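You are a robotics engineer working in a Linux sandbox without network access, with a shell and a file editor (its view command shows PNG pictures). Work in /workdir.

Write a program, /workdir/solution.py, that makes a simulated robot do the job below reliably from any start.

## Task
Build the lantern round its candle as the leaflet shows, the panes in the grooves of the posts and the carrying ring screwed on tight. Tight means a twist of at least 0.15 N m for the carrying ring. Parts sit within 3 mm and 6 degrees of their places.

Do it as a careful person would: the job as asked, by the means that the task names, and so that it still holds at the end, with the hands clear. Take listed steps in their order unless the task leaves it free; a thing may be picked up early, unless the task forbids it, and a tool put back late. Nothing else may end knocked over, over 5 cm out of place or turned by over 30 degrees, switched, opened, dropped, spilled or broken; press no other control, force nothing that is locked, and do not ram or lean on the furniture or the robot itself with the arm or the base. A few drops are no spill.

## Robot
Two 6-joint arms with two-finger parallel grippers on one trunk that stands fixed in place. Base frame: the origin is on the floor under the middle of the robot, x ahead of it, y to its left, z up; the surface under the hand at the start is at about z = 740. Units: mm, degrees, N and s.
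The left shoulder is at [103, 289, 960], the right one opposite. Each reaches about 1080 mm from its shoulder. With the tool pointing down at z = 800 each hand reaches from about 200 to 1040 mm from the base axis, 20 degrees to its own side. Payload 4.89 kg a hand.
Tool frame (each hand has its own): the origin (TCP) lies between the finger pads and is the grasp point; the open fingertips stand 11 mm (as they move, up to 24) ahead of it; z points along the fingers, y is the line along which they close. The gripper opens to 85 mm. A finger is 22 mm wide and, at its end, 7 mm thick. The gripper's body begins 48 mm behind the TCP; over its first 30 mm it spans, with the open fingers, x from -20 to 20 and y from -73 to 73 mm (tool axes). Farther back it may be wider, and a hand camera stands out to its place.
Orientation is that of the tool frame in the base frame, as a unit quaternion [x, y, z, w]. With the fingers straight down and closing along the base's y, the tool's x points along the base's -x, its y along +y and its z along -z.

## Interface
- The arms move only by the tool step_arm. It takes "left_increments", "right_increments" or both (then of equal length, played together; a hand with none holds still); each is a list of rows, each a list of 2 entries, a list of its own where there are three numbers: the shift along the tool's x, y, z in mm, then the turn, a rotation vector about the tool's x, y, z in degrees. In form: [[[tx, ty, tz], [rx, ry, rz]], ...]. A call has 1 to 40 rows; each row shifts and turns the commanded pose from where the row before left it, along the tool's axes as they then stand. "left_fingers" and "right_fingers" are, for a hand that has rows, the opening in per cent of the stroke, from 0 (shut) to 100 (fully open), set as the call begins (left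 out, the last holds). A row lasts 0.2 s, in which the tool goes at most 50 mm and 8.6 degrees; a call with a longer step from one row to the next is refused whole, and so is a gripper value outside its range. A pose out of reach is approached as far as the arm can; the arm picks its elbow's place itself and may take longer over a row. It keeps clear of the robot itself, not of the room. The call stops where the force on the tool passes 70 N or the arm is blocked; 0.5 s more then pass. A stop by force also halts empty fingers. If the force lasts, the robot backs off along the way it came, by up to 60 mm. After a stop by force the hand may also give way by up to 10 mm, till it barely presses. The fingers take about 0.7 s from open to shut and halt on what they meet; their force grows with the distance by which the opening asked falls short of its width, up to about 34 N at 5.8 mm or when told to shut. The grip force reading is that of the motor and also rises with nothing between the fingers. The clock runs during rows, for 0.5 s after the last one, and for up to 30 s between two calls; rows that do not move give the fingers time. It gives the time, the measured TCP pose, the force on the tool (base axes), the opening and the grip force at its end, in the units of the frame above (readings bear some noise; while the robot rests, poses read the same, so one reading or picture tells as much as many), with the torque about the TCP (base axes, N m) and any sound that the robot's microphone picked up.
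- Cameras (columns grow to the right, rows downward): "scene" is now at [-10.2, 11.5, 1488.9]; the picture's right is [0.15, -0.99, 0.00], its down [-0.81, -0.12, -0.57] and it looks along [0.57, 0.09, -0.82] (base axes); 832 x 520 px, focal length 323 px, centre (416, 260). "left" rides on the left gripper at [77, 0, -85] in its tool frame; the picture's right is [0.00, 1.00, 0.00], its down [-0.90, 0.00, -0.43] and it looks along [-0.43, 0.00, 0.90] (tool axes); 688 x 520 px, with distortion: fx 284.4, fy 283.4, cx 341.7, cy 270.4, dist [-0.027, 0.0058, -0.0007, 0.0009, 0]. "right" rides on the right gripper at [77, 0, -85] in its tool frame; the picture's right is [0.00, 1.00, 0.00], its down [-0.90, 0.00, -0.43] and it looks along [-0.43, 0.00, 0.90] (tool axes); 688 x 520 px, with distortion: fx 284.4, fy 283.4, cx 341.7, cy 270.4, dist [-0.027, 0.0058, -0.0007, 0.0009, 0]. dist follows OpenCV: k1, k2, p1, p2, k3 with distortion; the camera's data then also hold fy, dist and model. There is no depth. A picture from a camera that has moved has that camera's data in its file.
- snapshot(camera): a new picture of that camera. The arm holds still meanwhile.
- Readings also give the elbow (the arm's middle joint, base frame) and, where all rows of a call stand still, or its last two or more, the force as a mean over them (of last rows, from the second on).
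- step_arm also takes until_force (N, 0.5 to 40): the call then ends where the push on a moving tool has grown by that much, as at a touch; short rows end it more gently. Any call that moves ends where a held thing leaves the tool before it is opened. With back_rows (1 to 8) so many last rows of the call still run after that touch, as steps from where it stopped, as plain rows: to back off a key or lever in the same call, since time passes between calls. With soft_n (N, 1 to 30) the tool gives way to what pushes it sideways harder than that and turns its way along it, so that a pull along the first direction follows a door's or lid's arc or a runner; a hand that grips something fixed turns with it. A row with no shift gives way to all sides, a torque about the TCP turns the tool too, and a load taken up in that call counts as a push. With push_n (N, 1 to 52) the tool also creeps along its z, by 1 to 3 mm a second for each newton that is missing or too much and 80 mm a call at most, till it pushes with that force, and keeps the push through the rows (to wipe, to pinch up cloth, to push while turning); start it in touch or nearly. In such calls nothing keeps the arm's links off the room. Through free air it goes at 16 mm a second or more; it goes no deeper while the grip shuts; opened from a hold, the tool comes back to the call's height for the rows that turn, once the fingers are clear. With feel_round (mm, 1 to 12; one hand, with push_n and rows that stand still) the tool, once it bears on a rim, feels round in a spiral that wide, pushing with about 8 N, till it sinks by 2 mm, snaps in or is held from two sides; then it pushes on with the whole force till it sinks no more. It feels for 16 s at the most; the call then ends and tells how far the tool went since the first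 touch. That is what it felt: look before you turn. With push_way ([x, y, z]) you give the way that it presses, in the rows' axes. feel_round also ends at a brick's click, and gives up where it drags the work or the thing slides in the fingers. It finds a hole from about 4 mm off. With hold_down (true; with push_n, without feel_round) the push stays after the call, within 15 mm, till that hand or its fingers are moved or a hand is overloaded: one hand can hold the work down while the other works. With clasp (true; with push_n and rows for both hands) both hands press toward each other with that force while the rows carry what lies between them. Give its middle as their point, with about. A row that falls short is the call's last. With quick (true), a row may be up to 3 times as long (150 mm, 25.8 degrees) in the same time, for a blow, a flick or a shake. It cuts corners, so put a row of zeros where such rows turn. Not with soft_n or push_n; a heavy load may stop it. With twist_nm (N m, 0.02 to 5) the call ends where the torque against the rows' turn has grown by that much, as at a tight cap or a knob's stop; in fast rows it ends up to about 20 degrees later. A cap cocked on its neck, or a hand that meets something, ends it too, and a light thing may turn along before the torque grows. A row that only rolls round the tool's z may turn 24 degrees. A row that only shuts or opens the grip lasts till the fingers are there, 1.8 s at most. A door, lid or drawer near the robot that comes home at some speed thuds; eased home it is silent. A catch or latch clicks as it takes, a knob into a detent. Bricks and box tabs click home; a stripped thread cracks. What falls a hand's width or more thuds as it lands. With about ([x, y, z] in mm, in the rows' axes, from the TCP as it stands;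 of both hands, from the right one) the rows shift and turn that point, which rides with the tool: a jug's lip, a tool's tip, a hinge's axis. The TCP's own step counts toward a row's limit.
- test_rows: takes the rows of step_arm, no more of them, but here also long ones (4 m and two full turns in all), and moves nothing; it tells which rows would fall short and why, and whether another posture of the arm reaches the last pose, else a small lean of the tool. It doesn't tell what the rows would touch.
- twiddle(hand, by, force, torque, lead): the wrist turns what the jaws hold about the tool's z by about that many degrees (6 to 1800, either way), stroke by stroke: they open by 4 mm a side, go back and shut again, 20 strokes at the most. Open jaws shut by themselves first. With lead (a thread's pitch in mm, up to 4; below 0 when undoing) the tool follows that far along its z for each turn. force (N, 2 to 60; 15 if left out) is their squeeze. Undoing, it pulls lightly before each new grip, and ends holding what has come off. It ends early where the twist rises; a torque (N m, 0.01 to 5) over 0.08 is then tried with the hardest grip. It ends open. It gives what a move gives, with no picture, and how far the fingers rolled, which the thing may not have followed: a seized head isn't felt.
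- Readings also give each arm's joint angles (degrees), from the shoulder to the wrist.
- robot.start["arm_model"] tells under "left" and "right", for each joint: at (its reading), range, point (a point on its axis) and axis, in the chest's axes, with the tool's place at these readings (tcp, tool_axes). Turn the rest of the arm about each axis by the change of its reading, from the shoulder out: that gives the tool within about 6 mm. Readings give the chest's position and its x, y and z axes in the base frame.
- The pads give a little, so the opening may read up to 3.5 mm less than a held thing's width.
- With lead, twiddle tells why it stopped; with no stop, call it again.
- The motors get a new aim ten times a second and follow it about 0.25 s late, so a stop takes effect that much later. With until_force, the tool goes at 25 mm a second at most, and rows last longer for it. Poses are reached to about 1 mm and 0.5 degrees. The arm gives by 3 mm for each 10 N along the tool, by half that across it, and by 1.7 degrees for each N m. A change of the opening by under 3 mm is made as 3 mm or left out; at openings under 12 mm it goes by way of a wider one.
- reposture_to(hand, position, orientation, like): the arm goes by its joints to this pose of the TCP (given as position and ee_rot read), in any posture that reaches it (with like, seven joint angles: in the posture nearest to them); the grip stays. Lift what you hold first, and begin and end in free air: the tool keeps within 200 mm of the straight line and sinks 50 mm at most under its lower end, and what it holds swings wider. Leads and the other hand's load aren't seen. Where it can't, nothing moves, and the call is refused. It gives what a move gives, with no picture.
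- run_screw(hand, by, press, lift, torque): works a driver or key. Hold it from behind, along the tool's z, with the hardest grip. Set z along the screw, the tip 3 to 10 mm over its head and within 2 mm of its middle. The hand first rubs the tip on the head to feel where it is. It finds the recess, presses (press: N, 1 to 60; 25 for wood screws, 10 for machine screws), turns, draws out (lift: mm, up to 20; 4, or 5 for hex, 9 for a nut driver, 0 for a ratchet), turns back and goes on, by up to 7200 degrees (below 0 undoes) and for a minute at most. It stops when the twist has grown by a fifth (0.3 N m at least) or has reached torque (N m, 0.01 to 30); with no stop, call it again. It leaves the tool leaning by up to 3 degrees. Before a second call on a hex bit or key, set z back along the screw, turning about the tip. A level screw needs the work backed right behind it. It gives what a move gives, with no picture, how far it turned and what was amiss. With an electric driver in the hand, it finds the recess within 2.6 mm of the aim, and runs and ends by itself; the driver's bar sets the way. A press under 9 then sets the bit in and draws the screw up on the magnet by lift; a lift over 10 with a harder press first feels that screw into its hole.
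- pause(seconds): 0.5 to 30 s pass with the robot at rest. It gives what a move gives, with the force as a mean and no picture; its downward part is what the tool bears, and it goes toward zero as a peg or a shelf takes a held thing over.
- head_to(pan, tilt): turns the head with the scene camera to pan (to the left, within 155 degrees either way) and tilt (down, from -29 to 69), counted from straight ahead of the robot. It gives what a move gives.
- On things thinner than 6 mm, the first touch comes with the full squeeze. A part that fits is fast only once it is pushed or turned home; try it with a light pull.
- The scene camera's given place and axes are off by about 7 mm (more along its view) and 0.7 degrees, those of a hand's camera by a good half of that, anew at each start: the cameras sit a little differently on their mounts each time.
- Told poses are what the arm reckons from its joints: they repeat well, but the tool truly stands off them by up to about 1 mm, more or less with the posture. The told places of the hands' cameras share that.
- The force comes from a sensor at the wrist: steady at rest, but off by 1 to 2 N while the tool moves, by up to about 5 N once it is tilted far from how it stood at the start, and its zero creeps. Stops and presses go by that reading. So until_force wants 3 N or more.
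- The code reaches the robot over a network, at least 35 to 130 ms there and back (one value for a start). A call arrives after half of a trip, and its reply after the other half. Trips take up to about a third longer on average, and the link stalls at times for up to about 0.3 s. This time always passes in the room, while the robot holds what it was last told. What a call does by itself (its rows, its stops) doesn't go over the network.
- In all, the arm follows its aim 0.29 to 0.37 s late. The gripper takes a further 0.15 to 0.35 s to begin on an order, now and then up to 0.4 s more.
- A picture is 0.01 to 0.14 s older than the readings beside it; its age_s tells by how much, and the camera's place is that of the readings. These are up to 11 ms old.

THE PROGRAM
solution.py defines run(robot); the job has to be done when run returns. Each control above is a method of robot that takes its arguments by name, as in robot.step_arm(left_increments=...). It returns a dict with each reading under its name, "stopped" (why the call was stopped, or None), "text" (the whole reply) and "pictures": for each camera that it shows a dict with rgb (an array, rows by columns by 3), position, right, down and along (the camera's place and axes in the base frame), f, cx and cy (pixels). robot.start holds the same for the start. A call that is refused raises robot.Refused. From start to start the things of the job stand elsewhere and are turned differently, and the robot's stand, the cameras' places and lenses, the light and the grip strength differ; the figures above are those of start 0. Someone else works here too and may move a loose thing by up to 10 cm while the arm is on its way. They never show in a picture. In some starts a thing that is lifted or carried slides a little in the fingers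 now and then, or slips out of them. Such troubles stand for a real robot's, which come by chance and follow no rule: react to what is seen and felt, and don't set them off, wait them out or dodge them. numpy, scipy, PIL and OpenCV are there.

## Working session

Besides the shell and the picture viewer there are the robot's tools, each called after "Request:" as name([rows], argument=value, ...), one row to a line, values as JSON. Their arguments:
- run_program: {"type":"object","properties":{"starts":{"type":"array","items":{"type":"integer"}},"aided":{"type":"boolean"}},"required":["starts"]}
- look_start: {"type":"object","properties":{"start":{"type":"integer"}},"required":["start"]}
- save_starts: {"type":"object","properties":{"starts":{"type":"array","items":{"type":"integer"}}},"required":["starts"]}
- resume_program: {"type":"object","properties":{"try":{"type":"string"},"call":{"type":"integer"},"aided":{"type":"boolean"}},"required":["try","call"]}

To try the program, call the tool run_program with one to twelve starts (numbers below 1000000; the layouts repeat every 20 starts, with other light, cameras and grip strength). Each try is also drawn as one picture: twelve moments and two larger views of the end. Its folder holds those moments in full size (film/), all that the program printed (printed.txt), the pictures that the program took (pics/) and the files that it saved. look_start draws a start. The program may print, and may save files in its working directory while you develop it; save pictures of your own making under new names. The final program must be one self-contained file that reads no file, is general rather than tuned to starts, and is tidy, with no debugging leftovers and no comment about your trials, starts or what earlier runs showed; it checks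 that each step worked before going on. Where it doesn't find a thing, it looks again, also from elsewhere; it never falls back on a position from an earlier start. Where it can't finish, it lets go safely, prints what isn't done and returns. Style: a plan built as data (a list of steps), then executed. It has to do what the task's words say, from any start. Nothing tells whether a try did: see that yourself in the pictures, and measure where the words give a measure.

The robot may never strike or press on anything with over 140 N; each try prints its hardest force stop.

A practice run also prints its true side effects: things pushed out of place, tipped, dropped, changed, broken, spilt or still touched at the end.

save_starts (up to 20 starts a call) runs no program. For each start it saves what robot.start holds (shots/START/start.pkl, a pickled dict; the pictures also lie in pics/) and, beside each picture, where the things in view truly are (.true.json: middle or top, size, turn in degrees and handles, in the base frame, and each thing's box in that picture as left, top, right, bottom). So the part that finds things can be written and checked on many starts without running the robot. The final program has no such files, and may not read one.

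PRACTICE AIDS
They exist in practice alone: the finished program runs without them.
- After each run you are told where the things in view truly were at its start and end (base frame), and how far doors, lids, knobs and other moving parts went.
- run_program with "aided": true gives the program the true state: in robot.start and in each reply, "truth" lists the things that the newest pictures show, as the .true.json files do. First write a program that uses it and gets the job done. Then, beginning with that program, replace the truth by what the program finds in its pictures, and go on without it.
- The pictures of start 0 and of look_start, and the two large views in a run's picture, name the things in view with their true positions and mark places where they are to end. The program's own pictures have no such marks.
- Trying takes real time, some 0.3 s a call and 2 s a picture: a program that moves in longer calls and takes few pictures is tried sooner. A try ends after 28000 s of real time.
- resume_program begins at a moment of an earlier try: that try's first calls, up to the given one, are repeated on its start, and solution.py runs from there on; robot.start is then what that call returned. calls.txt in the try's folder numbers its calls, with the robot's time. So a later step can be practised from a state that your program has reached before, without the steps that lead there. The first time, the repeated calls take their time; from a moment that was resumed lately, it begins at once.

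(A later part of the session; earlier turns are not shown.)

Request:
run_program(starts=[1], aided=true)

```text
start 1: the program ran to its end; ended at 353 s after 190 calls; force stops 0; side effects: lantern post1 is still touched; picture: runs/017_start1/film.png
truly, at the start (base frame, mm): battery candle middle [424.0, 113.0, 784.0], turned 165.0 degrees; corner post middle [417.0, 347.0, 838.0], turned -110.0 degrees; corner post middle [401.0, 302.0, 838.0], turned -110.0 degrees; corner post middle [384.0, 257.0, 838.0], turned -110.0 degrees; corner post middle [368.0, 211.0, 838.0], turned -110.0 degrees; framed pane middle [559.0, 340.0, 818.0], turned -8.0 degrees; framed pane middle [553.0, 302.0, 818.0], turned -8.0 degrees; framed pane middle [546.0, 253.0, 818.0], turned -8.0 degrees; framed pane middle [541.0, 215.0, 818.0], turned -8.0 degrees; lantern roof middle [523.0, -196.0, 778.0], turned 163.0 degrees; vent hood middle [374.0, -108.0, 745.0], turned -171.0 degrees; carrying ring middle [378.0, -261.0, 748.0], turned 125.0 degrees; lantern base middle [540.0, 50.0, 757.0], turned -90.0 degrees; pane holder middle [550.0, 278.0, 752.0], turned -98.0 degrees; leaflet middle [810.0, -168.0, 873.0], turned -98.0 degrees; post holder middle [393.0, 279.0, 754.0], turned -110.0 degrees
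truly, at the end (base frame, mm): battery candle middle [540.0, 50.0, 811.0], turned 165.0 degrees; corner post middle [417.0, 347.0, 838.0], turned -110.0 degrees; corner post middle [592.0, 96.0, 855.0], turned -84.0 degrees; corner post middle [490.0, 0.0, 836.0], turned -93.0 degrees; corner post middle [590.0, 0.0, 836.0], turned -86.0 degrees; framed pane middle [559.0, 340.0, 818.0], turned -8.0 degrees; framed pane middle [553.0, 302.0, 818.0], turned -8.0 degrees; framed pane middle [546.0, 253.0, 818.0], turned -8.0 degrees; framed pane middle [541.0, 215.0, 818.0], turned -8.0 degrees; lantern roof middle [523.0, -196.0, 778.0], turned 163.0 degrees; vent hood middle [374.0, -108.0, 745.0], turned -171.0 degrees; carrying ring middle [378.0, -261.0, 748.0], turned 125.0 degrees; lantern base middle [540.0, 50.0, 757.0], turned -90.0 degrees; pane holder middle [550.0, 278.0, 752.0], turned -98.0 degrees; leaflet middle [810.0, -168.0, 873.0], turned -98.0 degrees; post holder middle [393.0, 279.0, 754.0], turned -110.0 degrees
6  4.2]
[107   220] check True 0.96/0.69 off [-0.4 -1.6  0.8] tilt 0.2 true [590.0, 0.0, 836.0] tilt 0 d=[ 0.9 -1.6  1.9]
[107   220] == stand the near right post in its socket
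[107   220] take left post cost 0 tool tilt 1
[109   224] sight 0.85/0.80 [384.4 255.9 838.2] tilt 0.1 true [384.0, 257.0, 838.0] tilt 0 d=[ 0.4 -1.1  0.2]
[113   236] held 16.0 F 20.6 [-0.1  0.  -0.1  0.   0.1  0. ]
[116   240] in hand [-1.3  1.3  0.4 -0.   0.7 -3.3] ag [0.98, 0.65] trims [([ 0.3,  0.1, -1. ]), ([-0.2, -0.1, -0.2])] true [491.0, 1.0, 863.0] tilt 0 d=[ 1.5 -1.3 -0.7]
[118   246] feel touch z 883.1 left 2.6 F [-0.5  0.9  0.8]
[122   249] check True 0.98/0.65 off [ 0.2 -0.6  0.4] tilt 0.2 true [490.0, 0.0, 836.0] tilt 0 d=[ 1.4 -0.3  1.7]
[122   249] == stand the far left post in its socket
[122   249] take left post cost 0 tool tilt 1
[124   256] sight 0.83/0.92 [401.7 302.6 838.5] tilt 0.6 true [401.0, 302.0, 838.0] tilt 0 d=[0.7 0.6 0.5]
[129   269] held 16.0 F 20.8 [-0.3  0.  -0.5  0.   0.2  0. ]
[132   275] in hand [-0.4 -1.8 -1.6  0.3 -0.3  4.4] ag [0.98, 0.69] trims [([-0.5,  0.2, -0.8]), ([-0.5, -0. , -0.1])] true [592.0, 98.0, 863.0] tilt 0 d=[1.7 1.5 1.5]
[136   282] feel touch z 894.8 left 16.5 F [-0.1  0.4  1.9]
[139   283] in hand [-0.1 -0.2 -0.3 -0.3 -0.4  1.2] ag [0.96, 0.69] trims [([-0.7,  0.1, -0.6]), ([-0.4, -0. , -0.3])] true [589.0, 98.0, 855.0] tilt 1 d=[2.2 2.5 1.6]
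[144   290] feel touch z 894.8 left 16.9 F [0.1 0.7 0.9]
[147   295] feel touch z 895.0 left 17.0 F [-0.2  0.   1.1]
[151   300] feel touch z 894.6 left 16.9 F [-0.8  0.7  0.6]
[155   306] feel touch z 895.0 left 16.9 F [-0.1 -0.1  0.6]
[158   310] feel touch z 894.7 left 16.7 F [-0.3  0.7  1.2]
[161   311] in hand [-0.1 -0.  -0.  -0.  -0.2  1. ] ag [0.97, 0.68] trims [([-0.7, -0.1, -0.7]), ([-0.4, -0. , -0.1])] true [590.0, 96.0, 855.0] tilt 1 d=[1.8 2.7 1.5]
[164   316] feel touch z 894.8 left 16.8 F [-0.3  0.3  1.2]
[168   322] feel touch z 894.7 left 16.4 F [-0.8  0.6  0.9]
[173   328] feel touch z 892.7 left 14.4 F [0.2 0.6 0.9]
[176   333] feel touch z 894.8 left 16.9 F [-0.1  0.4  0.7]
[180   338] feel touch z 894.7 left 16.7 F [-0.9  0.4  1.2]
[183   342] feel touch z 894.9 left 17.0 F [-0.5  0.9  1. ]
[186   347] feel touch z 894.9 left 17.0 F [0.2 0.6 0.8]
[189   351] feel touch z 894.6 left 16.7 F [-0.2  0.8  0.5]
[190   352] !! set_in: Trouble the post does not go in
Not done: stand the far left post in its socket: the post does not go in
[190   352] end; real 330 cpu 48
```

```bash
cd /workdir; ls; wc -l src/*.py dev/*.py; head -c 7000 runs/017_start1/printed.txt
```

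```text
dev
pics
runs
shots
solution.py
src
start0
tmp
   238 src/a_geometry.py
   111 src/b_models.py
   355 src/c_vision.py
   243 src/d_motion.py
   209 src/e_bench.py
   315 src/f_job.py
    22 dev/bench0.py
    13 dev/e1.py
    21 dev/e10.py
    11 dev/e11.py
    13 dev/e12.py
    28 dev/e13.py
    31 dev/e2.py
    24 dev/e3.py
    21 dev/e4.py
     9 dev/e5.py
    23 dev/e6.py
    29 dev/e7.py
    27 dev/e8.py
    15 dev/e9.py
    53 dev/geo.py
    86 dev/hook.py
    46 dev/lib0.py
    72 dev/lib1.py
    17 dev/mont.py
    53 dev/t1.py
    20 dev/t10.py
    11 dev/t2.py
    25 dev/t3.py
    10 dev/t4.py
    24 dev/t5.py
    34 dev/t6.py
    19 dev/t7.py
    12 dev/t8.py
    16 dev/t9.py
  2256 total
[  6    21] confirm post holder NO 0.84/0.23 [394.  274.6 753.7] true [393.0, 279.0, 754.0] tilt 0 d=[ 1.  -4.4 -0.3]
[  6    21] confirm pane holder NO 0.43/0.52 [552.1 272.5 751.9] true [550.0, 278.0, 752.0] tilt 0 d=[ 2.1 -5.5 -0.1]
[ 18    50] confirm post holder weak 0.73/0.59
[ 18    50] confirm pane holder NO 0.45/0.81 [546.1 282.8 752.3] true [550.0, 278.0, 752.0] tilt 0 d=[-3.9  4.8  0.3]
[ 18    50] locate pane holder True 1p  [553.4 283.9 752.8] z.z=1.00 true [550.0, 278.0, 752.0] tilt 0 d=[3.4 5.9 0.8]
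[ 18    50] cal left [ 1.8 -1.2  2.6 -0.8 -0.6  0.2] base [541.4  50.2 739.9   0.2   0.1  -0.2]
[ 21    64] confirm pane holder weak 0.51/0.85
[ 33    89] confirm pane holder weak 0.50/0.85
[ 33    89] cal right [ 2.8 -3.1 -4.4 -0.1 -0.1  0.2] base [541.3  50.5 741.4   0.2   0.1  -0.2]
[ 33    89] locate leaflet True 1p  [ 785.8 -165.6  874.9] z.z=1.00 true [810.0, -168.0, 873.0] tilt 0 d=[-24.2   2.4   1.9]
[ 33    89] survey head [-4.3 -2.6 -4.3 -0.  -0.1 -0.2] table [ 315.3 -633.   716.7] [1027.5  727.4  741.7] leaflet [ 813.4 -170.5  742.4   -0.4    0.2   -8.4]
[ 33    89] == set the candle in the ring of the base
[ 34   101] take left candle cost 0 tool tilt 0
[ 36   105] sight 0.93/0.92 [424.4 113.3 785.7] tilt 0.3 true [424.0, 113.0, 784.0] tilt 0 d=[0.4 0.3 1.7]
[ 40   117] held 49.6 F 20.5 [ 0.4  0.  -1.4 -0.   0.1  0. ]
[ 43   120] in hand [-0.5  1.  -0.1  0.1  0.3  0.1] ag [0.81, 0.94] trims [([ 0.6,  0.6, -0.3]), ([-0.2, -0.4,  0.7])] true [541.0, 51.0, 831.0] tilt 0 d=[1.2 0.2 1.6]
[ 45   124] feel touch z 822.5 left 4.6 F [-0.1  0.1  1.2]
[ 49   128] check True 0.86/0.97 off [-0.5  0.2  1.1] tilt 0.5 true [540.0, 50.0, 811.0] tilt 0 d=[0.9 0.4 1.9]
[ 49   128] == stand the far right post in its socket
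[ 49   128] take left post cost 0 tool tilt 1
[ 51   133] sight 0.94/0.82 [367.9 210.8 837.8] tilt 0.2 true [368.0, 211.0, 838.0] tilt 0 d=[-0.1 -0.2 -0.2]
[ 56   145] held 16.0 F 20.8 [-0.1  0.  -0.1 -0.  -0.   0. ]
[ 59   150] in hand [-1.5  1.1  0.3  0.5  0.4  3.6] ag [0.99, 0.67] trims [([ 0.3,  0.3, -0.7]), ([-0.6, -0.2, -0.2])] true [591.0, 0.0, 864.0] tilt 0 d=[ 0.8 -2.  -1.1]
[ 62   156] feel touch z 894.6 left 13.9 F [-0.3 -0.3  1.7]
[ 65   157] in hand [-0.1 -0.   0.1  0.2  0.1  0.3] ag [1.0, 0.64] trims [([ 0.4,  0.3, -0.6]), ([-0.6, -0.2, -0.2])] true [591.0, 2.0, 857.0] tilt 0 d=[ 0.7 -2.2 -0.7]
[ 68   162] feel touch z 894.6 left 14.4 F [-0.3  1.   1.3]
[ 71   167] feel touch z 894.6 left 14.2 F [-0.6  0.1  0.7]
[ 74   172] feel touch z 894.5 left 14.1 F [-0.5  0.9  1. ]
[ 77   176] feel touch z 894.7 left 14.3 F [-0.2  0.4  1.5]
[ 80   182] feel touch z 892.3 left 11.9 F [-1.   0.1 -0.8]
[ 83   183] in hand [ 0.4  0.  -0.4  0.  -0.3  0.2] ag [1.0, 0.62] trims [([ 0.4,  0.4, -0.6]), ([-0.6, -0.2, -0.1])] true [590.0, 1.0, 858.0] tilt 0 d=[ 1.  -2.2 -1.1]
[ 85   187] feel touch z 894.5 left 14.5 F [-0.6  0.5  1.3]
[ 91   195] feel touch z 894.8 left 14.6 F [-0.5  0.6  1.3]
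[ 94   200] feel touch z 894.3 left 14.3 F [-0.6  0.7  1.1]
[ 97   204] feel touch z 894.4 left 14.4 F [-0.6  0.4  1.3]
[100   209] feel touch z 894.5 left 14.5 F [-1.   0.8  1.2]
[103   215] feel free z 882.8 left 2.9 F [-0.7  1.6  4.2]
[107   220] check True 0.96/0.69 off [-0.4 -1.6  0.8] tilt 0.2 true [590.0, 0.0, 836.0] tilt 0 d=[ 0.9 -1.6  1.9]
[107   220] == stand the near right post in its socket
[107   220] take left post cost 0 tool tilt 1
[109   224] sight 0.85/0.80 [384.4 255.9 838.2] tilt 0.1 true [384.0, 257.0, 838.0] tilt 0 d=[ 0.4 -1.1  0.2]
[113   236] held 16.0 F 20.6 [-0.1  0.  -0.1  0.   0.1  0. ]
[116   240] in hand [-1.3  1.3  0.4 -0.   0.7 -3.3] ag [0.98, 0.65] trims [([ 0.3,  0.1, -1. ]), ([-0.2, -0.1, -0.2])] true [491.0, 1.0, 863.0] tilt 0 d=[ 1.5 -1.3 -0.7]
[118   246] feel touch z 883.1 left 2.6 F [-0.5  0.9  0.8]
[122   249] check True 0.98/0.65 off [ 0.2 -0.6  0.4] tilt 0.2 true [490.0, 0.0, 836.0] tilt 0 d=[ 1.4 -0.3  1.7]
[122   249] == stand the far left post in its socket
[122   249] take left post cost 0 tool tilt 1
[124   256] sight 0.83/0.92 [401.7 302.6 838.5] tilt 0.6 true [401.0, 302.0, 838.0] tilt 0 d=[0.7 0.6 0.5]
[129   269] held 16.0 F 20.8 [-0.3  0.  -0.5  0.   0.2  0. ]
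[132   275] in hand [-0.4 -1.8 -1.6  0.3 -0.3  4.4] ag [0.98, 0.69] trims [([-0.5,  0.2, -0.8]), ([-0.5, -0. , -0.1])] true [592.0, 98.0, 863.0] tilt 0 d=[1.7 1.5 1.5]
[136   282] feel touch z 894.8 left 16.5 F [-0.1  0.4  1.9]
[139   283] in hand [-0.1 -0.2 -0.3 -0.3 -0.4  1.2] ag [0.96, 0.69] trims [([-0.7,  0.1, -0.6]), ([-0.4, -0. , -0.3])] true [589.0, 98.0, 855.0] tilt 1 d=[2.2 2.5 1.6]
[144   290] feel touch z 894.8 left 16.9 F [0.1 0.7 0.9]
[147   295] feel touch z 895.0 left 17.0 F [-0.2  0.   1.1]
[151   300] feel touch z 894.6 left 16.9 F [-0.8  0.7  0.6]
[155   306] feel touch z 895.0 left 16.9 F [-0.1 -0.1  0.6]
[158   310] feel touch z 894.7 left 16.7 F [-0.3  0.7  1.2]
[161   311] in hand [-0.1 -0.  -0.  -0.  -0.2  1. ] ag [0.97, 0.68] trims [([-0.7, -0.1, -0.7]), ([-0.4, -0. , -0.1])] true [590.0, 96.0, 855.0] tilt 1 d=[1.8 2.7 1.5]
[164   316] feel touch z 894.8 left 16.8 F [-0.3  0.3  1.2]
[168   322] feel touch z 894.7 left 16.4 F [-0.8  0.6  0.9]
[173   328] feel touch z 892.7 left 14.4 F [0.2 0.6 0.9]
[176   333] feel touch z 894.8 left 16.9 F [-0.1  0.4  0.7]
[180   338] feel touch z 894.7 left 16.7 F [-0.9  0.4  1.2]
[183   342] feel touch z 894.9 left 17.0 F [-0.5  0.9  1. ]
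[186   347] feel touch z 894.9 left 17.0 F [0.2 0.6 0.8]
[189   351] feel touch z 894.6 left 16.7 F [-0.2  0.8  0.5]
[190   352] !! set_in: Trouble the post does not go in
Not done: stand the far left post in its socket: the post does not go in
[190   352] end; real 330 cpu 48
```

```bash
cd /workdir; cat src/a_geometry.py src/b_models.py
```

```text
"""Builds the lantern: candle, posts, panes, roof, vent hood and carrying ring.

Every part is a small solid model. It is found by its colour, measured by fitting the
model's edges to the hand cameras' pictures, and set in place by touch.
Units: mm, degrees, N. Poses are 4 x 4 matrices in the robot's base frame.
"""
import itertools
from dataclasses import dataclass, field, replace
from functools import cached_property

import cv2
import numpy as np
from scipy.spatial import ConvexHull
from scipy.spatial.transform import Rotation

RANDOM = np.random.default_rng(0)
UP = np.array([0.0, 0.0, 1.0])


class Trouble(Exception):
    """A move or a check failed; the step is looked at afresh and tried again."""


# ---------------------------------------------------------------- poses

def shift(x=0.0, y=0.0, z=0.0):
    pose = np.eye(4)
    pose[:3, 3] = x, y, z
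    return pose


def turn(x=0.0, y=0.0, z=0.0):
    """The pose of a rotation vector."""
    pose = np.eye(4)
    pose[:3, :3] = cv2.Rodrigues(np.radians([x, y, z]))[0]
    return pose


def nudge(six):
    """The pose of a shift and a rotation vector, or a stack of them."""
    flat = np.reshape(six, (-1, 6))
    poses = np.tile(np.eye(4), (len(flat), 1, 1))
    poses[:, :3, 3] = flat[:, :3]
    poses[:, :3, :3] = Rotation.from_rotvec(flat[:, 3:], degrees=True).as_matrix()
    return poses.reshape(*np.shape(six)[:-1], 4, 4)


def rotation_vector(pose):
    return Rotation.from_matrix(pose[..., :3, :3]).as_rotvec(degrees=True)


def inverse(pose):
    return np.linalg.inv(pose)


def moved(pose, points):
    """Points carried by a pose, or by each of a stack of poses."""
    return points @ np.swapaxes(pose[..., :3, :3], -1, -2) + pose[..., None, :3, 3]


def length(vector):
    return np.linalg.norm(vector, axis=-1)


def unit(vector):
    return vector / np.maximum(length(vector)[..., None], 1e-9)


def angle(a, b):
    return np.degrees(np.arccos(np.clip((unit(a) * unit(b)).sum(-1), -1, 1)))


def heading(vector):
    return np.degrees(np.arctan2(vector[1], vector[0]))


def wrapped(degrees):
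    return (degrees + 180) % 360 - 180


DOWN = turn(y=180)


# ---------------------------------------------------------------- boxes, for keeping clear

def box(x, y, z):
    """A box from its three ranges: a pose whose axes are scaled to its half sizes."""
    ranges = np.array([x, y, z], float)
    return shift(*ranges.mean(1)) @ np.diag([*np.ptp(ranges, axis=1) / 2, 1])


def centred(x, y, z):
    """A box of width x and y round the z axis, over the range z."""
    return box((-x / 2, x / 2), (-y / 2, y / 2), z)


def corners(cuboid):
    return moved(cuboid, np.array(list(itertools.product((-1.0, 1.0), repeat=3))))


def grown(boxes, margin):
    boxes = np.array(boxes, float)
    boxes[..., :3, :3] *= 1 + margin / np.linalg.norm(boxes[..., :3, :3], axis=-2, keepdims=True)
    return boxes


def beam(start, end, side, across, thick=None):
    """A box from start to end that is thick along side; each may be a stack."""
    start, end, side = np.broadcast_arrays(start, end, side)
    pose = np.zeros((*start.shape[:-1], 4, 4))
    axes = (side * (thick or across) / 2, np.cross(unit(end - start), side) * across / 2,
            (end - start) / 2, (start + end) / 2)
    pose[..., :3, :], pose[..., 3, 3] = np.stack(axes, -1), 1
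    return pose


def clearance(movers, fixed, far=40.0):
    """For each set of boxes in movers the gap to the fixed ones, up to far; below 0 if they meet."""
    a, b = np.reshape(movers, (-1, 4, 4)), np.reshape(fixed, (-1, 4, 4))
    spans = np.abs(a[:, None, :3, :3]).sum(-1) + np.abs(b[None, :, :3, :3]).sum(-1)
    apart = a[:, None, :3, 3] - b[None, :, :3, 3]
    i, j = np.nonzero((np.abs(apart) - spans).max(-1) < far)
    edges = np.concatenate([a[i, :3, :3], b[j, :3, :3]], 2)
    faces = unit(edges.transpose(0, 2, 1))
    crossed = np.cross(faces[:, :3, None], faces[:, None, 3:]).reshape(-1, 9, 3)
    crossed = np.where(length(crossed)[..., None] > 1e-3, unit(crossed), faces[:, :1])
    axes = np.concatenate([faces, crossed], 1)
    gaps = np.abs(axes @ apart[i, j, :, None])[..., 0] - np.abs(axes @ edges).sum(-1)
    least = np.full(len(a), far)
    np.minimum.at(least, i, gaps.max(1))
    return least.reshape(np.shape(movers)[:-2]).min(-1)


def behind(boxes, eye, points):
    """Which points lie behind or inside one of the boxes, seen from eye."""
    hidden = np.zeros(len(points), bool)
    for back in inverse(np.reshape(boxes, (-1, 4, 4))):
        start = moved(back, eye[None])
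        step = moved(back, points) - start + 1e-9
        one, other = (-1 - start) / step, (1 - start) / step
        enters, leaves = np.minimum(one, other).max(1), np.maximum(one, other).min(1)
        hidden |= np.maximum(enters, 0) < np.minimum(leaves, 1)
    return hidden


# ---------------------------------------------------------------- shapes, for seeing

class Solid:
    """A convex piece of one colour."""

    def __init__(self, colour, points):
        self.colour, self.points = colour, np.asarray(points, float)
        self.hull = ConvexHull(self.points)
        self.planes = np.unique(self.hull.equations.round(5), axis=0)

    def holds(self, points):
        return (points @ self.planes[:, :3].T + self.planes[:, 3] < 0).all(-1)

    def hides(self, eye, points):
        """Which points lie behind or inside this piece, seen from eye."""
        near = self.planes[:, :3] @ eye + self.planes[:, 3] + 0.2
        far = points @ self.planes[:, :3].T + self.planes[:, 3] + 0.2
        cut = near / np.where(near == far, 1e-9, near - far)
        enters = np.where(near > 0, np.where(far > 0, 2, cut), 0).max(1)
        leaves = np.where((near <= 0) & (far > 0), cut, 1).min(1)
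        return enters < leaves

    def edges(self):
        """The two ends and the two face normals of each edge."""
        normals = self.hull.equations[:, :3]
        for i, neighbours in enumerate(self.hull.neighbors):
            for k, j in enumerate(neighbours):
                if j > i and normals[i] @ normals[j] < 0.9999:
                    yield *self.points[np.delete(self.hull.simplices[i], k)], normals[i], normals[j]

    def skin(self, per_mm2):
        """Points strewn over the surface, and their normals."""
        triangles = self.points[self.hull.simplices]
        areas = length(np.cross(triangles[:, 1] - triangles[:, 0], triangles[:, 2] - triangles[:, 0]))
        which = RANDOM.choice(len(areas), int(self.hull.area * per_mm2) + 1, p=areas / areas.sum())
        mix = RANDOM.dirichlet([1, 1, 1], len(which))
        return (mix[:, None] @ triangles[which])[:, 0], self.hull.equations[which, :3]


def circle(radius, z, sides=36):
    a = np.radians(np.arange(sides) * 360 / sides)
    return np.c_[radius * np.cos(a), radius * np.sin(a), np.full(sides, z)]


def rectangle(x, y, z):
    return np.array([[x, y, 2 * z], [-x, y, 2 * z], [-x, -y, 2 * z], [x, -y, 2 * z]]) / 2


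def block(colour, cuboid):
    return Solid(colour, corners(cuboid))


def lathed(colour, *profile):
    """A round piece from (radius, height) pairs."""
    return Solid(colour, np.vstack([circle(radius, z) for radius, z in profile]))


def hoop(colour, radius, section, pose=np.eye(4), pieces=24):
    """A ring round the pose's z axis; section lists (outward, upward) points of its wall."""
    wall = np.array([(radius + out, 0, up) for out, up in section], float)
    cuts = [moved(pose @ turn(z=k * 360 / pieces), wall) for k in range(pieces + 1)]
    return [Solid(colour, np.vstack(pair)) for pair in itertools.pairwise(cuts)]


class Shape:
    """Solids, the outlines of holes in their upper faces, and boxes that wrap it all."""

    def __init__(self, solids, boxes, holes=(), pitch=2.0):
        self.solids, self.boxes = solids, np.array(boxes)
        self.points = np.vstack([solid.points for solid in solids])
        self.middle = (self.points.min(0) + self.points.max(0)) / 2
        self.radius = length(self.points - self.middle).max()
        lines = [(*edge, solid.colour) for solid in solids for edge in solid.edges()]
        lines += [(a, b, UP, UP, HOLE) for hole in holes for a, b in zip(hole, np.roll(hole, 1, 0))]
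        samples = []
        for a, b, one, other, colour in lines:
            count = max(1, round(length(b - a) / pitch))
            samples += [(a + (b - a) * (k + 0.5) / count, unit(b - a), one, other, [colour] * 3)
                        for k in range(count)]
        at, along, one, other, colour = np.array(samples).transpose(1, 0, 2)
        flush = self.holds(at + 0.3 * unit(one - other)) \
            | self.holds(at - 0.3 * unit(one - other))
        real = (colour[:, 0] == HOLE) | self.holds(at + 0.3 * (one + other)) | ~flush
        self.edge = at[real], along[real], one[real], other[real], colour[real, 0].astype(int)
        density = 900 / sum(solid.hull.area for solid in solids)
        skins = [(*solid.skin(density), solid.colour) for solid in solids]
        at, normal = (np.vstack([skin[k] for skin in skins]) for k in (0, 1))
        colour = np.concatenate([[skin[2]] * len(skin[0]) for skin in skins])
        bare = RANDOM.permutation(np.flatnonzero(~self.holds(at + 0.3 * normal)))
        self.skin = at[bare], normal[bare], colour[bare]

    def holds(self, points):
        return np.any([solid.holds(points) for solid in self.solids], 0)


# ---------------------------------------------------------------- the lantern kit

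GREEN, IRON, BRASS, WOOD, WAX, PAPER, HOLE = range(7)
CORNERS = list(itertools.product((-50, 50), repeat=2))
POST_SLOTS = (-72, -24, 24, 72)
PANE_SLOTS = (-66, -22, 22, 66)

BASE = Shape(
    [block(IRON, centred(132, 132, (2.5, 26))),
     *hoop(BRASS, 26.1, itertools.product((0, 4.3), (26, 33.4)))],
    [centred(132, 132, (0, 26)), centred(60, 60, (26, 34))],
    [rectangle(9, 9, 26) + (x, y, 0) for x, y in CORNERS])

CANDLE = Shape(
    [lathed(WAX, (25, 1), (25, 67.5), (23.6, 70.2)), lathed(BRASS, (1, 70.2), (3.8, 76), (1, 88))],
    [centred(48, 48, (0, 70)), centred(6, 6, (70, 89))])

POST = Shape(
    [block(IRON, centred(8, 8, (0, 164)))]
    + [block(IRON, shift(x * 5.3, y * 5.3) @ centred(5.4, 5.4, (12, 152)))
       for x, y in itertools.product((-1, 1), repeat=2)],
    [centred(16, 16, (12, 152)), centred(8, 8, (0, 164))])

PANE = Shape(
    [block(BRASS, shift(x) @ centred(7.5, 4, (0, 139))) for x in (-41.25, 41.25)]
    + [block(BRASS, centred(75, 4, z)) for z in ((0, 4.3), (134.7, 139))]
    + [block(BRASS, centred(2.8, 3.5, (4.3, 134.7))), block(BRASS, centred(75, 3.5, (68.1, 70.9)))],
    [centred(90, 4, (0, 139))])

ROOF = Shape(
    [block(IRON, centred(132, 132, (0, 15))),
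     Solid(IRON, np.vstack([rectangle(118.6, 118.6, 15), rectangle(118.6, 118.6, 17), rectangle(37, 37, 38)])),
     lathed(IRON, (17, 38), (17, 58)), lathed(BRASS, (3, 58), (3, 76))],
    [centred(132, 132, (0, 16)), centred(110, 110, (16, 23)), centred(84, 84, (23, 31)),
     centred(54, 54, (31, 38)), centred(34, 34, (38, 58)), centred(6, 6, (58, 77))])

HOOD = Shape(
    [lathed(BRASS, (26, 0), (26, 8), (3.7, 11))],
    [centred(50, 50, (0, 11))], [circle(3.7, 11, 12)])

EYE = shift(z=29) @ turn(x=90)
RING = Shape(
    [lathed(BRASS, (11.7, 0), (11.7, 9.3)), *hoop(BRASS, 15.8, circle(3.5, 0, 12)[:, :2], EYE)],
    [centred(22, 22, (0, 10)), centred(37, 7, (10, 47))], pitch=3.0)

POST_HOLDER = Shape([block(WOOD, centred(190, 60, (0, 28)))], [centred(190, 60, (0, 28))])
PANE_HOLDER = Shape([block(WOOD, centred(120, 180, (0, 24)))], [centred(120, 180, (0, 24))])

SHEET = shift(-96) @ turn(y=27)
LEAFLET = Shape(
    [block(PAPER, SHEET @ centred(3, 420, (0, 297)))],
    [SHEET @ centred(10, 424, (0, 300)), box((0, 100), (-212, 212), (0, 200))], pitch=6.0)


@dataclass
class Grip:
    """The tool's pose in a part's frame, the part's width there, and how awkward that is."""
    pose: np.ndarray
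    width: float
    cost: float


def grips(width, spins, stances, ends=(np.eye(4),), cost=0):
    """Stances are the height of the spot gripped, the tool's lean, and that spot in the tool's x and z."""
    return [Grip(end @ shift(z=height) @ turn(z=spin) @ DOWN @ turn(y=sign * lean) @ shift(sign * x, 0, -z),
                 width, cost + 2 * lean + 6 * z)
            for end in ends for spin in spins for height, lean, x, z in stances for sign in {1, -1 if lean else 1}]


def spun(step):
    return [turn(z=spin) for spin in range(0, 360, step)]


@dataclass
class Kind:
    """How one sort of part lies, is held and goes home."""
    rests: list     # its poses on a level top
    alike: list     # turns that leave it looking the same
    grips: list
    gape: float     # how much wider than the part the fingers open
    reach: float    # the straight way onto the grip
    depth: float    # the straight way into its place
    push: float


UPRIGHT = np.eye(4)
POST_ENDS = (UPRIGHT, shift(z=164) @ turn(y=180))
PANE_ENDS = (UPRIGHT, shift(z=139) @ turn(y=180))
ALL_ROUND = range(0, 360, 15)
KINDS = {
    CANDLE: Kind([UPRIGHT, shift(z=25) @ turn(y=90)], spun(30),
                 grips(50, ALL_ROUND, [(56, 0, 0, 0), (48, 45, 0, 4), (48, 35, 0, 4), (48, 55, 0, 4)]),
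                 gape=20, reach=65, depth=7.5, push=5),
    POST: Kind([shift(z=8) @ turn(y=90)], [end @ spin for end in POST_ENDS for spin in spun(90)],
               grips(16, range(0, 360, 90), [(129, 0, 0, 0)] + [(135, lean, 5, z) for lean in (35, 45, 55)
                                                                 for z in (8, 14, 17, 19, 21, 23)], POST_ENDS),
               gape=18, reach=75, depth=12, push=4),
    PANE: Kind([shift(z=2) @ turn(x=90)], [end @ spin for end in PANE_ENDS for spin in spun(180)],
               grips(4, (0, 180), [(135, 0, 0, 0)], PANE_ENDS),
               gape=13, reach=45, depth=152, push=6),
    ROOF: Kind([UPRIGHT], spun(90), grips(34, ALL_ROUND, [(64, 0, 0, 0)]),
               gape=18, reach=55, depth=12, push=8),
    HOOD: Kind([UPRIGHT], spun(30), grips(52, ALL_ROUND, [(5, 0, 0, 17)]),
               gape=18, reach=40, depth=18, push=5),
    RING: Kind([shift(z=11.5) @ turn(y=102) @ turn(z=90), UPRIGHT], spun(180),
               grips(7, (0, 180), [(39, 0, 0, 0)])
               + grips(38, (90, 270), [(29, lean, 6, z) for lean in (55, 67, 78) for z in (16, 17.5, 19)]),
               gape=16, reach=50, depth=4, push=3),
}
```

```bash
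cd /workdir; cat src/c_vision.py
```

```text
# ---------------------------------------------------------------- seeing

# Each material's tints as logs of red/green, green/blue and brightness over the table's,
# followed by their spreads.
TINTS = [(GREEN, 0.00, 0.00, -0.05, 0.025, 0.035, 0.28),
         (IRON, 0.095, -0.135, -0.70, 0.03, 0.035, 0.28),
         (IRON, 0.05, -0.05, -1.40, 0.07, 0.09, 0.38),
         (BRASS, 0.27, 0.44, -0.20, 0.06, 0.09, 0.45),
         (BRASS, 0.16, 0.23, -0.30, 0.045, 0.07, 0.35),
         (BRASS, 0.40, 0.70, -0.70, 0.09, 0.17, 0.40),
         (BRASS, 0.14, 0.25, 0.60, 0.07, 0.12, 0.15),
         (WOOD, 0.29, 0.19, -0.15, 0.035, 0.05, 0.30),
         (WOOD, 0.21, 0.09, -0.25, 0.03, 0.035, 0.20),
         (WAX, 0.13, 0.005, 0.25, 0.025, 0.035, 0.32),
         (PAPER, 0.11, -0.085, 0.30, 0.025, 0.025, 0.25)]

# How far a thing may be from its last known pose: along and round x, y and z.
STANDING = (4, 4, 0.7, 0.3, 0.3, 4)
SLOTTED = (1.2, 1.2, 0.7, 2, 2, 2)
LYING = (4, 4, 0.7, 2, 2, 4)
TUMBLED = (3, 3, 3, 3, 3, 3)


@dataclass(eq=False)
class Thing:
    name: str
    shape: Shape
    pose: np.ndarray = field(default_factory=shift)
    found: bool = False
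    support: 'Thing' = None
    slack: tuple = STANDING

    def freedom(self):
        return Freedom(self, self.slack, shift(*(self.pose[:3, 3] if self.support else self.middle)))

    @property
    def middle(self):
        return moved(self.pose, self.shape.middle[None])[0]

    @property
    def boxes(self):
        return self.pose @ self.shape.boxes

    def hides(self, eye, points):
        """Which points this thing covers, seen from eye."""
        back = inverse(self.pose)
        eye, points = moved(back, eye[None])[0], moved(back, points)
        near = np.flatnonzero(behind(grown(self.shape.boxes, 3), eye, points))
        hidden = np.zeros(len(points), bool)
        for solid in self.shape.solids:
            if len(near):
                hidden[near] = solid.hides(eye, points[near])
                near = near[~hidden[near]]
        return hidden


def together(holder, contents):
    """The shape of a holder with the things in it."""
    things = [(inverse(holder.pose) @ thing.pose, thing.shape) for thing in (holder, *contents)]
    return Shape([Solid(solid.colour, moved(pose, solid.points)) for pose, shape in things for solid in shape.solids],
                 np.vstack([pose @ shape.boxes for pose, shape in things]), pitch=5.0)


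class Camera:
    """How a camera's true place differs from the told one, and how it shows the table."""

    def __init__(self):
        self.pose = np.eye(4)
        self.table_colour = np.array([120.0, 130.0, 115.0])


class Picture:
    def __init__(self, data, camera, covers, bare_table):
        left, _, right = np.linalg.svd(np.array([data['right'], data['down'], data['along']]).T)
        self.told = shift(*data['position'])
        self.told[:3, :3] = left @ right
        self.camera, self.covers, self.trim = camera, covers, np.eye(4)
        self.focal = np.array([data['f'], data.get('fy', data['f'])])
        self.centre = np.array([data['cx'], data['cy']])
        self.lens = np.array(data.get('dist', np.zeros(5)), float)
        self.rgb = cv2.GaussianBlur(np.asarray(data['rgb'], np.float32), (0, 0), 0.6)
        spots = bare_table(self.eye)
        spots = spots[self.shows(spots)]
        if len(spots) > 40:
            colours = sample(self.rgb, self.project(spots)[None])[0] + 8
            redness = colours[:, 0] / colours[:, 1]
            camera.table_colour = np.median(colours[redness <= np.percentile(redness, 70)], 0)
        self.table_colour = camera.table_colour

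    @property
    def pose(self):
        return self.told @ self.camera.pose @ self.trim

    @property
    def eye(self):
        return self.pose[:3, 3]

    @cached_property
    def contrast(self):
        """Brightness and two colour differences, weighted so that a change of material stands out."""
        return self.rgb @ np.float32([[0.5, 2.2, 0], [0.5, -2.2, 1.8], [0.5, 0, -1.8]]) * np.float32(
            130 / self.table_colour[1])

    @cached_property
    def materials(self):
        """For each material, how likely each pixel shows it."""
        red, green, blue = cv2.split(np.log((self.rgb + 8) / self.table_colour.astype(np.float32)))
        tint = red - green, green - blue, (red + green + blue) / 3
        maps = np.zeros((HOLE + 1, *red.shape), np.float32)
        for material, *row in TINTS:
            distance = sum(((value - mean) / spread) ** 2 for value, mean, spread in zip(tint, row, row[3:]))
            maps[material] = np.maximum(maps[material], (1 + distance / 8) ** -6)
        return maps / (maps.sum(0) + 1e-4)

    def project(self, points):
        pose = self.pose
        seen = (points - pose[:3, 3]) @ pose[:3, :3]
        flat = np.clip(seen[..., :2] / np.maximum(seen[..., 2:], 1e-3), -2, 2)
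        x, y = flat[..., 0], flat[..., 1]
        k1, k2, p1, p2, k3 = self.lens
        r = x * x + y * y
        radial = 1 + r * (k1 + r * (k2 + r * k3))
        bent = np.stack([x * radial + 2 * p1 * x * y + p2 * (r + 2 * x * x),
                         y * radial + 2 * p2 * x * y + p1 * (r + 2 * y * y)], -1)
        return bent * self.focal + self.centre

    def rays(self, pixels):
        flat = (np.reshape(pixels, (-1, 1, 2)) - self.centre) / self.focal
        flat = cv2.undistortPoints(flat, np.eye(3), self.lens)[:, 0]
        return np.c_[flat, np.ones(len(flat))] @ self.pose[:3, :3].T

    def on_level(self, pixels, z):
        """Where the rays through these pixels meet the level z."""
        rays = self.rays(pixels)
        return self.eye + rays * ((z - self.eye[2]) / np.minimum(rays[:, 2], -1e-3))[:, None]

    def shows(self, points):
        """Which points are inside the picture and not behind the robot."""
        pixels = self.project(points)
        inside = ((pixels > 6) & (pixels < np.array(self.rgb.shape[1::-1]) - 7)).all(1)
        inside[inside] = ~behind(self.covers, self.eye, points[inside])
        return inside

    def weights(self, table):
        """How much each pixel counts: nothing behind the robot, little off the table."""
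        rows, columns = self.rgb.shape[:2]
        grid = np.stack(np.meshgrid(np.arange(1.5, columns, 4), np.arange(1.5, rows, 4)), -1)
        far = self.eye + 3000 * self.rays(grid)
        weight = ~behind(self.covers, self.eye, far) * np.where(behind(table, self.eye, far), 1, 0.4)
        return cv2.resize(weight.reshape(grid.shape[:2]).astype(np.float32), (columns, rows))

    def evidence(self, material, kinds, known):
        """For each pixel, from -1 to 1, how it speaks for this material of a further thing."""
        covered, alike = np.zeros((2, *self.rgb.shape[:2]), np.uint8)
        for thing in known:
            for solid in thing.shape.solids:
                points = moved(thing.pose, solid.points)
                if ((points - self.eye) @ self.pose[:3, 2]).min() > 5:
                    outline = cv2.convexHull(self.project(points).round().astype(np.int32))
                    cv2.fillConvexPoly(alike if solid.colour == material else covered, outline, 1)
        likely = self.materials[material]
        alike = cv2.dilate(alike, np.ones((5, 5), np.uint8))
        against = np.where(covered > 0, 0.3, 1.0).astype(np.float32)
        return likely * (1 - alike) - (1 - 0.2 * likely - 0.8 * self.materials[kinds].sum(0)) * against


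def sample(image, pixels):
    """The image's values at pixels, an array of rows by columns by 2; nought outside."""
    return cv2.remap(image, pixels.astype(np.float32), None, cv2.INTER_LINEAR)


def in_sight(picture, points, things):
    seen = picture.shows(points)
    for thing in things:
        seen[seen] = ~thing.hides(picture.eye, points[seen])
    return seen


def visible_edges(picture, thing, others):
    """Points on the thing's edges that the picture should show, with their directions."""
    at, along, one, other, material = thing.shape.edge
    view = moved(inverse(thing.pose), picture.eye[None]) - at
    facing = [(normal * view).sum(1) > 0 for normal in (one, other)]
    outline = facing[0] != facing[1]
    crease = facing[0] & facing[1] & (((one * other).sum(1) < 0.7) | (material == HOLE))
    which = np.flatnonzero(outline | crease)
    which = which[in_sight(picture, moved(thing.pose, at[which]), {thing, *others})]
    turned = thing.pose[:3, :3].T
    return (moved(thing.pose, at[which]), along[which] @ turned, (one + other)[which] @ turned,
            outline[which], material[which])


def find_edges(picture, edges, reach):
    """For each edge point: pixels per mm across the edge, pixels to the edge seen, its clarity."""
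    points, along, outward, outline, material = edges
    pixels = picture.project(points)
    slopes = (picture.project(points[:, None] + 0.1 * np.eye(3)) - pixels[:, None]) / 0.1
    tangent = unit((along[:, :, None] * slopes).sum(1))
    normal = tangent[:, ::-1] * (1, -1)
    normal *= np.where(((outward[:, :, None] * slopes).sum(1) * normal).sum(1) < 0, -1, 1)[:, None]
    steps = np.arange(-np.ceil(2 * reach) - 2, np.ceil(2 * reach) + 2.1, 0.5)
    lines = pixels[:, None] + steps[:, None] * normal[:, None]
    profile = sum(sample(picture.contrast, lines + k * tangent[:, None]) for k in (-1, 0, 1)) / 3
    rise = length(profile[:, 3:] - profile[:, :-3])
    before, here, after = rise[:, :-2], rise[:, 1:-1], rise[:, 2:]
    peak = (here >= before) & (here > after)
    offsets = steps[1:-4] + 0.75 + 0.25 * peak * (before - after) / np.minimum(before - 2 * here + after, -1e-6)
    clarity = peak * here ** 2 / (here ** 2 + 12.0 ** 2)
    for kind in np.unique(material[outline]):
        some = outline & (material == kind)
        likely = sample(picture.materials[kind], lines[some])
        clarity[some] *= 0.35 + 0.65 * np.clip(1.5 * (likely[:, :-5] - likely[:, 5:]), 0, 1)
    best = (clarity * here ** 0.5 * np.exp(-0.5 * (offsets / reach) ** 2)).argmax(1)
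    rows = np.arange(len(points))
    return (slopes * normal[:, None]).sum(2), offsets[rows, best], clarity[rows, best]


class Freedom:
    """How far a thing (round a pivot), a camera or one picture may be off: three mm, three degrees."""

    def __init__(self, item, spread, pivot=None):
        self.item, self.pivot = item, pivot
        self.spread = np.repeat(spread, 6 // len(spread)).astype(float)
        self.first = item.trim if isinstance(item, Picture) else item.pose

    def apply(self, six):
        if isinstance(self.item, Thing):
            self.item.pose = self.pivot @ nudge(six) @ inverse(self.pivot) @ self.first
        elif isinstance(self.item, Picture):
            self.item.trim = self.first @ nudge(six)
        else:
            self.item.pose = self.first @ nudge(six)

    def slopes(self, picture, thing, points, across):
        """Pixels that each edge point moves across its edge for each of the six."""
        if self.item is thing:
            frame, sign = self.pivot, 1
        elif self.item in (picture, picture.camera):
            frame, sign = picture.pose, -1
        else:
            return np.zeros((len(points), 6))
        lever = np.radians(np.cross(points - frame[:3, 3], across))
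        return sign * np.hstack([across @ frame[:3, :3], lever @ frame[:3, :3]])


def fit(pictures, things, freedoms, others=(), reach=3.0):
    """Moves what is free until the things' edges lie on those in the pictures."""
    spread = np.concatenate([freedom.spread for freedom in freedoms])
    found = np.zeros(len(spread))
    for stage in (reach, reach, 0.7 * reach, 0.5 * reach, 1.2, 1.0):
        rows = []
        for picture, thing in itertools.product(pictures, things):
            edges = visible_edges(picture, thing, others)
            if len(edges[0]) > 5:
                across, offsets, clarity = find_edges(picture, edges, stage)
                slopes = np.hstack([freedom.slopes(picture, thing, edges[0], across) for freedom in freedoms])
                rows.append(np.c_[slopes, offsets, clarity * min(1, 100 / len(offsets))])
        if not rows:
            return
        rows = np.vstack(rows)
        slopes, offsets, trust = rows[:, :-2], rows[:, -2], rows[:, -1]
        step = np.zeros(len(spread))
        for _ in range(4):
            weight = trust / (1 + ((offsets - slopes @ step) / (0.7 * stage)) ** 2) ** 2 / (0.3 + 0.2 * stage) ** 2
            step = np.linalg.solve(slopes.T * weight @ slopes + np.diag(spread ** -2),
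                                   slopes.T * weight @ offsets - found / spread ** 2)
        found += step
        for freedom, six in zip(freedoms, found.reshape(-1, 6)):
            freedom.apply(six)


def agreement(pictures, thing, others):
    """From 0 to 1, how well the thing's colours and its outline show where it is thought to be."""
    at, normal, material = thing.shape.skin
    at, normal = moved(thing.pose, at), normal @ thing.pose[:3, :3].T
    colours, outlines = [], []
    for picture in pictures:
        seen = (normal * unit(picture.eye - at)).sum(1) > 0.3
        seen[seen] = in_sight(picture, at[seen], {thing, *others})
        columns, rows = picture.project(at[seen]).round().astype(int).T
        colours += list(picture.materials[material[seen], rows, columns])
        edges = visible_edges(picture, thing, others)
        if edges[3].any():
            _, offsets, clarity = find_edges(picture, edges, 1.5)
            outlines += list((np.minimum(1, clarity / 0.3) * (np.abs(offsets) < 1.3))[edges[3]])
    if len(colours) < 12 or len(outlines) < 12:
        return 0.0, 0.0
    return float(np.mean(colours)), float(np.mean(outlines))


def search(pictures, shape, rests, known, table, tumbled=False):
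    """Likely poses of a thing, the best first: on the table in one of rests, or tumbled any way."""
    at, normal, material = (values[:160] for values in shape.skin)
    kinds = np.unique(material)
    weight = np.bincount(material)[material] ** -0.5
    sharp = [{kind: picture.evidence(kind, kinds, known) * counts for kind in kinds}
             for picture in pictures for counts in [picture.weights(table)]]
    blurred = [{kind: cv2.GaussianBlur(np.maximum(image, -0.3), (0, 0), 3) for kind, image in maps.items()}
               for maps in sharp]
    boxes = [thing.boxes for thing in known if len(thing.shape.solids) < 5 or thing.shape is BASE]

    def score(poses, evidence):
        points, total = moved(poses, at), 0.0
        for picture, maps in zip(pictures, evidence):
            view = unit(picture.eye - points.mean(1))
            facing = np.maximum((view[:, None] @ poses[:, :3, :3])[:, 0] @ normal.T, 0.05) * weight
            pixels = picture.project(points)
            votes = sum(sample(maps[kind], pixels) * (material == kind) for kind in kinds)
            total += 4 * (votes * facing).sum(1) / weight.sum() / len(pictures)
        sunk = (points[..., 2] < table[2, 3] + table[2, 2] - 2).mean(1)
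        for back in inverse(grown(np.vstack(boxes), -1.5)) if boxes and tumbled else ():
            sunk += (np.abs(moved(back, points)).max(-1) < 1).mean(1)
        return total - 3 * sunk - (np.abs(moved(inverse(table), poses[:, :3, 3]))[:, :2].max(1) > 1)

    count = 12000 if tumbled else 3000
    poses = nudge(RANDOM.uniform(-180, 180, (count, 1)) * np.eye(6)[5]) @ np.array(rests)[np.arange(count) % len(rests)]
    if tumbled:
        poses = nudge(RANDOM.normal(0, 1, (count, 6)) * (0, 0, 0, 25, 25, 0)) @ poses
        poses[:, 2, 3] += RANDOM.exponential(20, count) - moved(poses, shape.points)[..., 2].min(1)
    poses[:, 2, 3] += table[2, 3] + table[2, 2]
    main = np.bincount(material).argmax()
    anchors = moved(poses, at[material == main])[np.arange(count), RANDOM.integers((material == main).sum(), size=count)]
    for k, (picture, maps) in enumerate(zip(pictures, sharp)):
        pixels = np.argwhere(maps[main] > 0.5)[:, ::-1]
        some = np.arange(count) % (len(pictures) * 7) // 7 == k
        if len(pixels):
            spots = picture.on_level(RANDOM.choice(pixels, some.sum()), anchors[some, 2])
            poses[some, :2, 3] += (spots - anchors[some])[:, :2]
    chains = distinct(shape, poses[np.argsort(-np.concatenate([score(some, blurred) for some in np.array_split(poses, 6)]))],
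                      24 if tumbled else 10)
    free = np.array([1, 1, tumbled, tumbled, tumbled, 1]) * np.repeat([1, 60 / shape.radius], 3)
    for size in np.geomspace(10, 0.5, 24 if tumbled else 12):
        steps = RANDOM.normal(0, size, (len(chains), 32, 6)) * free * (RANDOM.random((len(chains), 32, 6)) < 0.6)
        steps[:, 0] = 0
        pivots = nudge(np.pad(moved(chains, shape.middle[None]), ((0, 0), (0, 0), (0, 3))))
        tried = pivots @ nudge(steps) @ inverse(pivots) @ chains[:, None]
        scores = score(tried.reshape(-1, 4, 4), blurred if size > 3 else sharp).reshape(len(chains), -1)
        chains = tried[np.arange(len(chains)), scores.argmax(1)]
    best = scores.max(1)
    order = np.argsort(-best)
    return distinct(shape, chains[order[best[order] > max(0.08, 0.5 * best.max())]], 5, 6.0)


def distinct(shape, poses, count, apart=14.0):
    """The first so many poses that fill different room."""
    probes = moved(poses[:600], shape.skin[0][:100])
    kept = []
    for k, points in enumerate(probes):
        if all(length(points[:20, None] - probes[j]).min(1).max() > apart + shape.radius / 8 for j in kept):
            kept.append(k)
        if len(kept) == count:
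            break
    return poses[kept]
```

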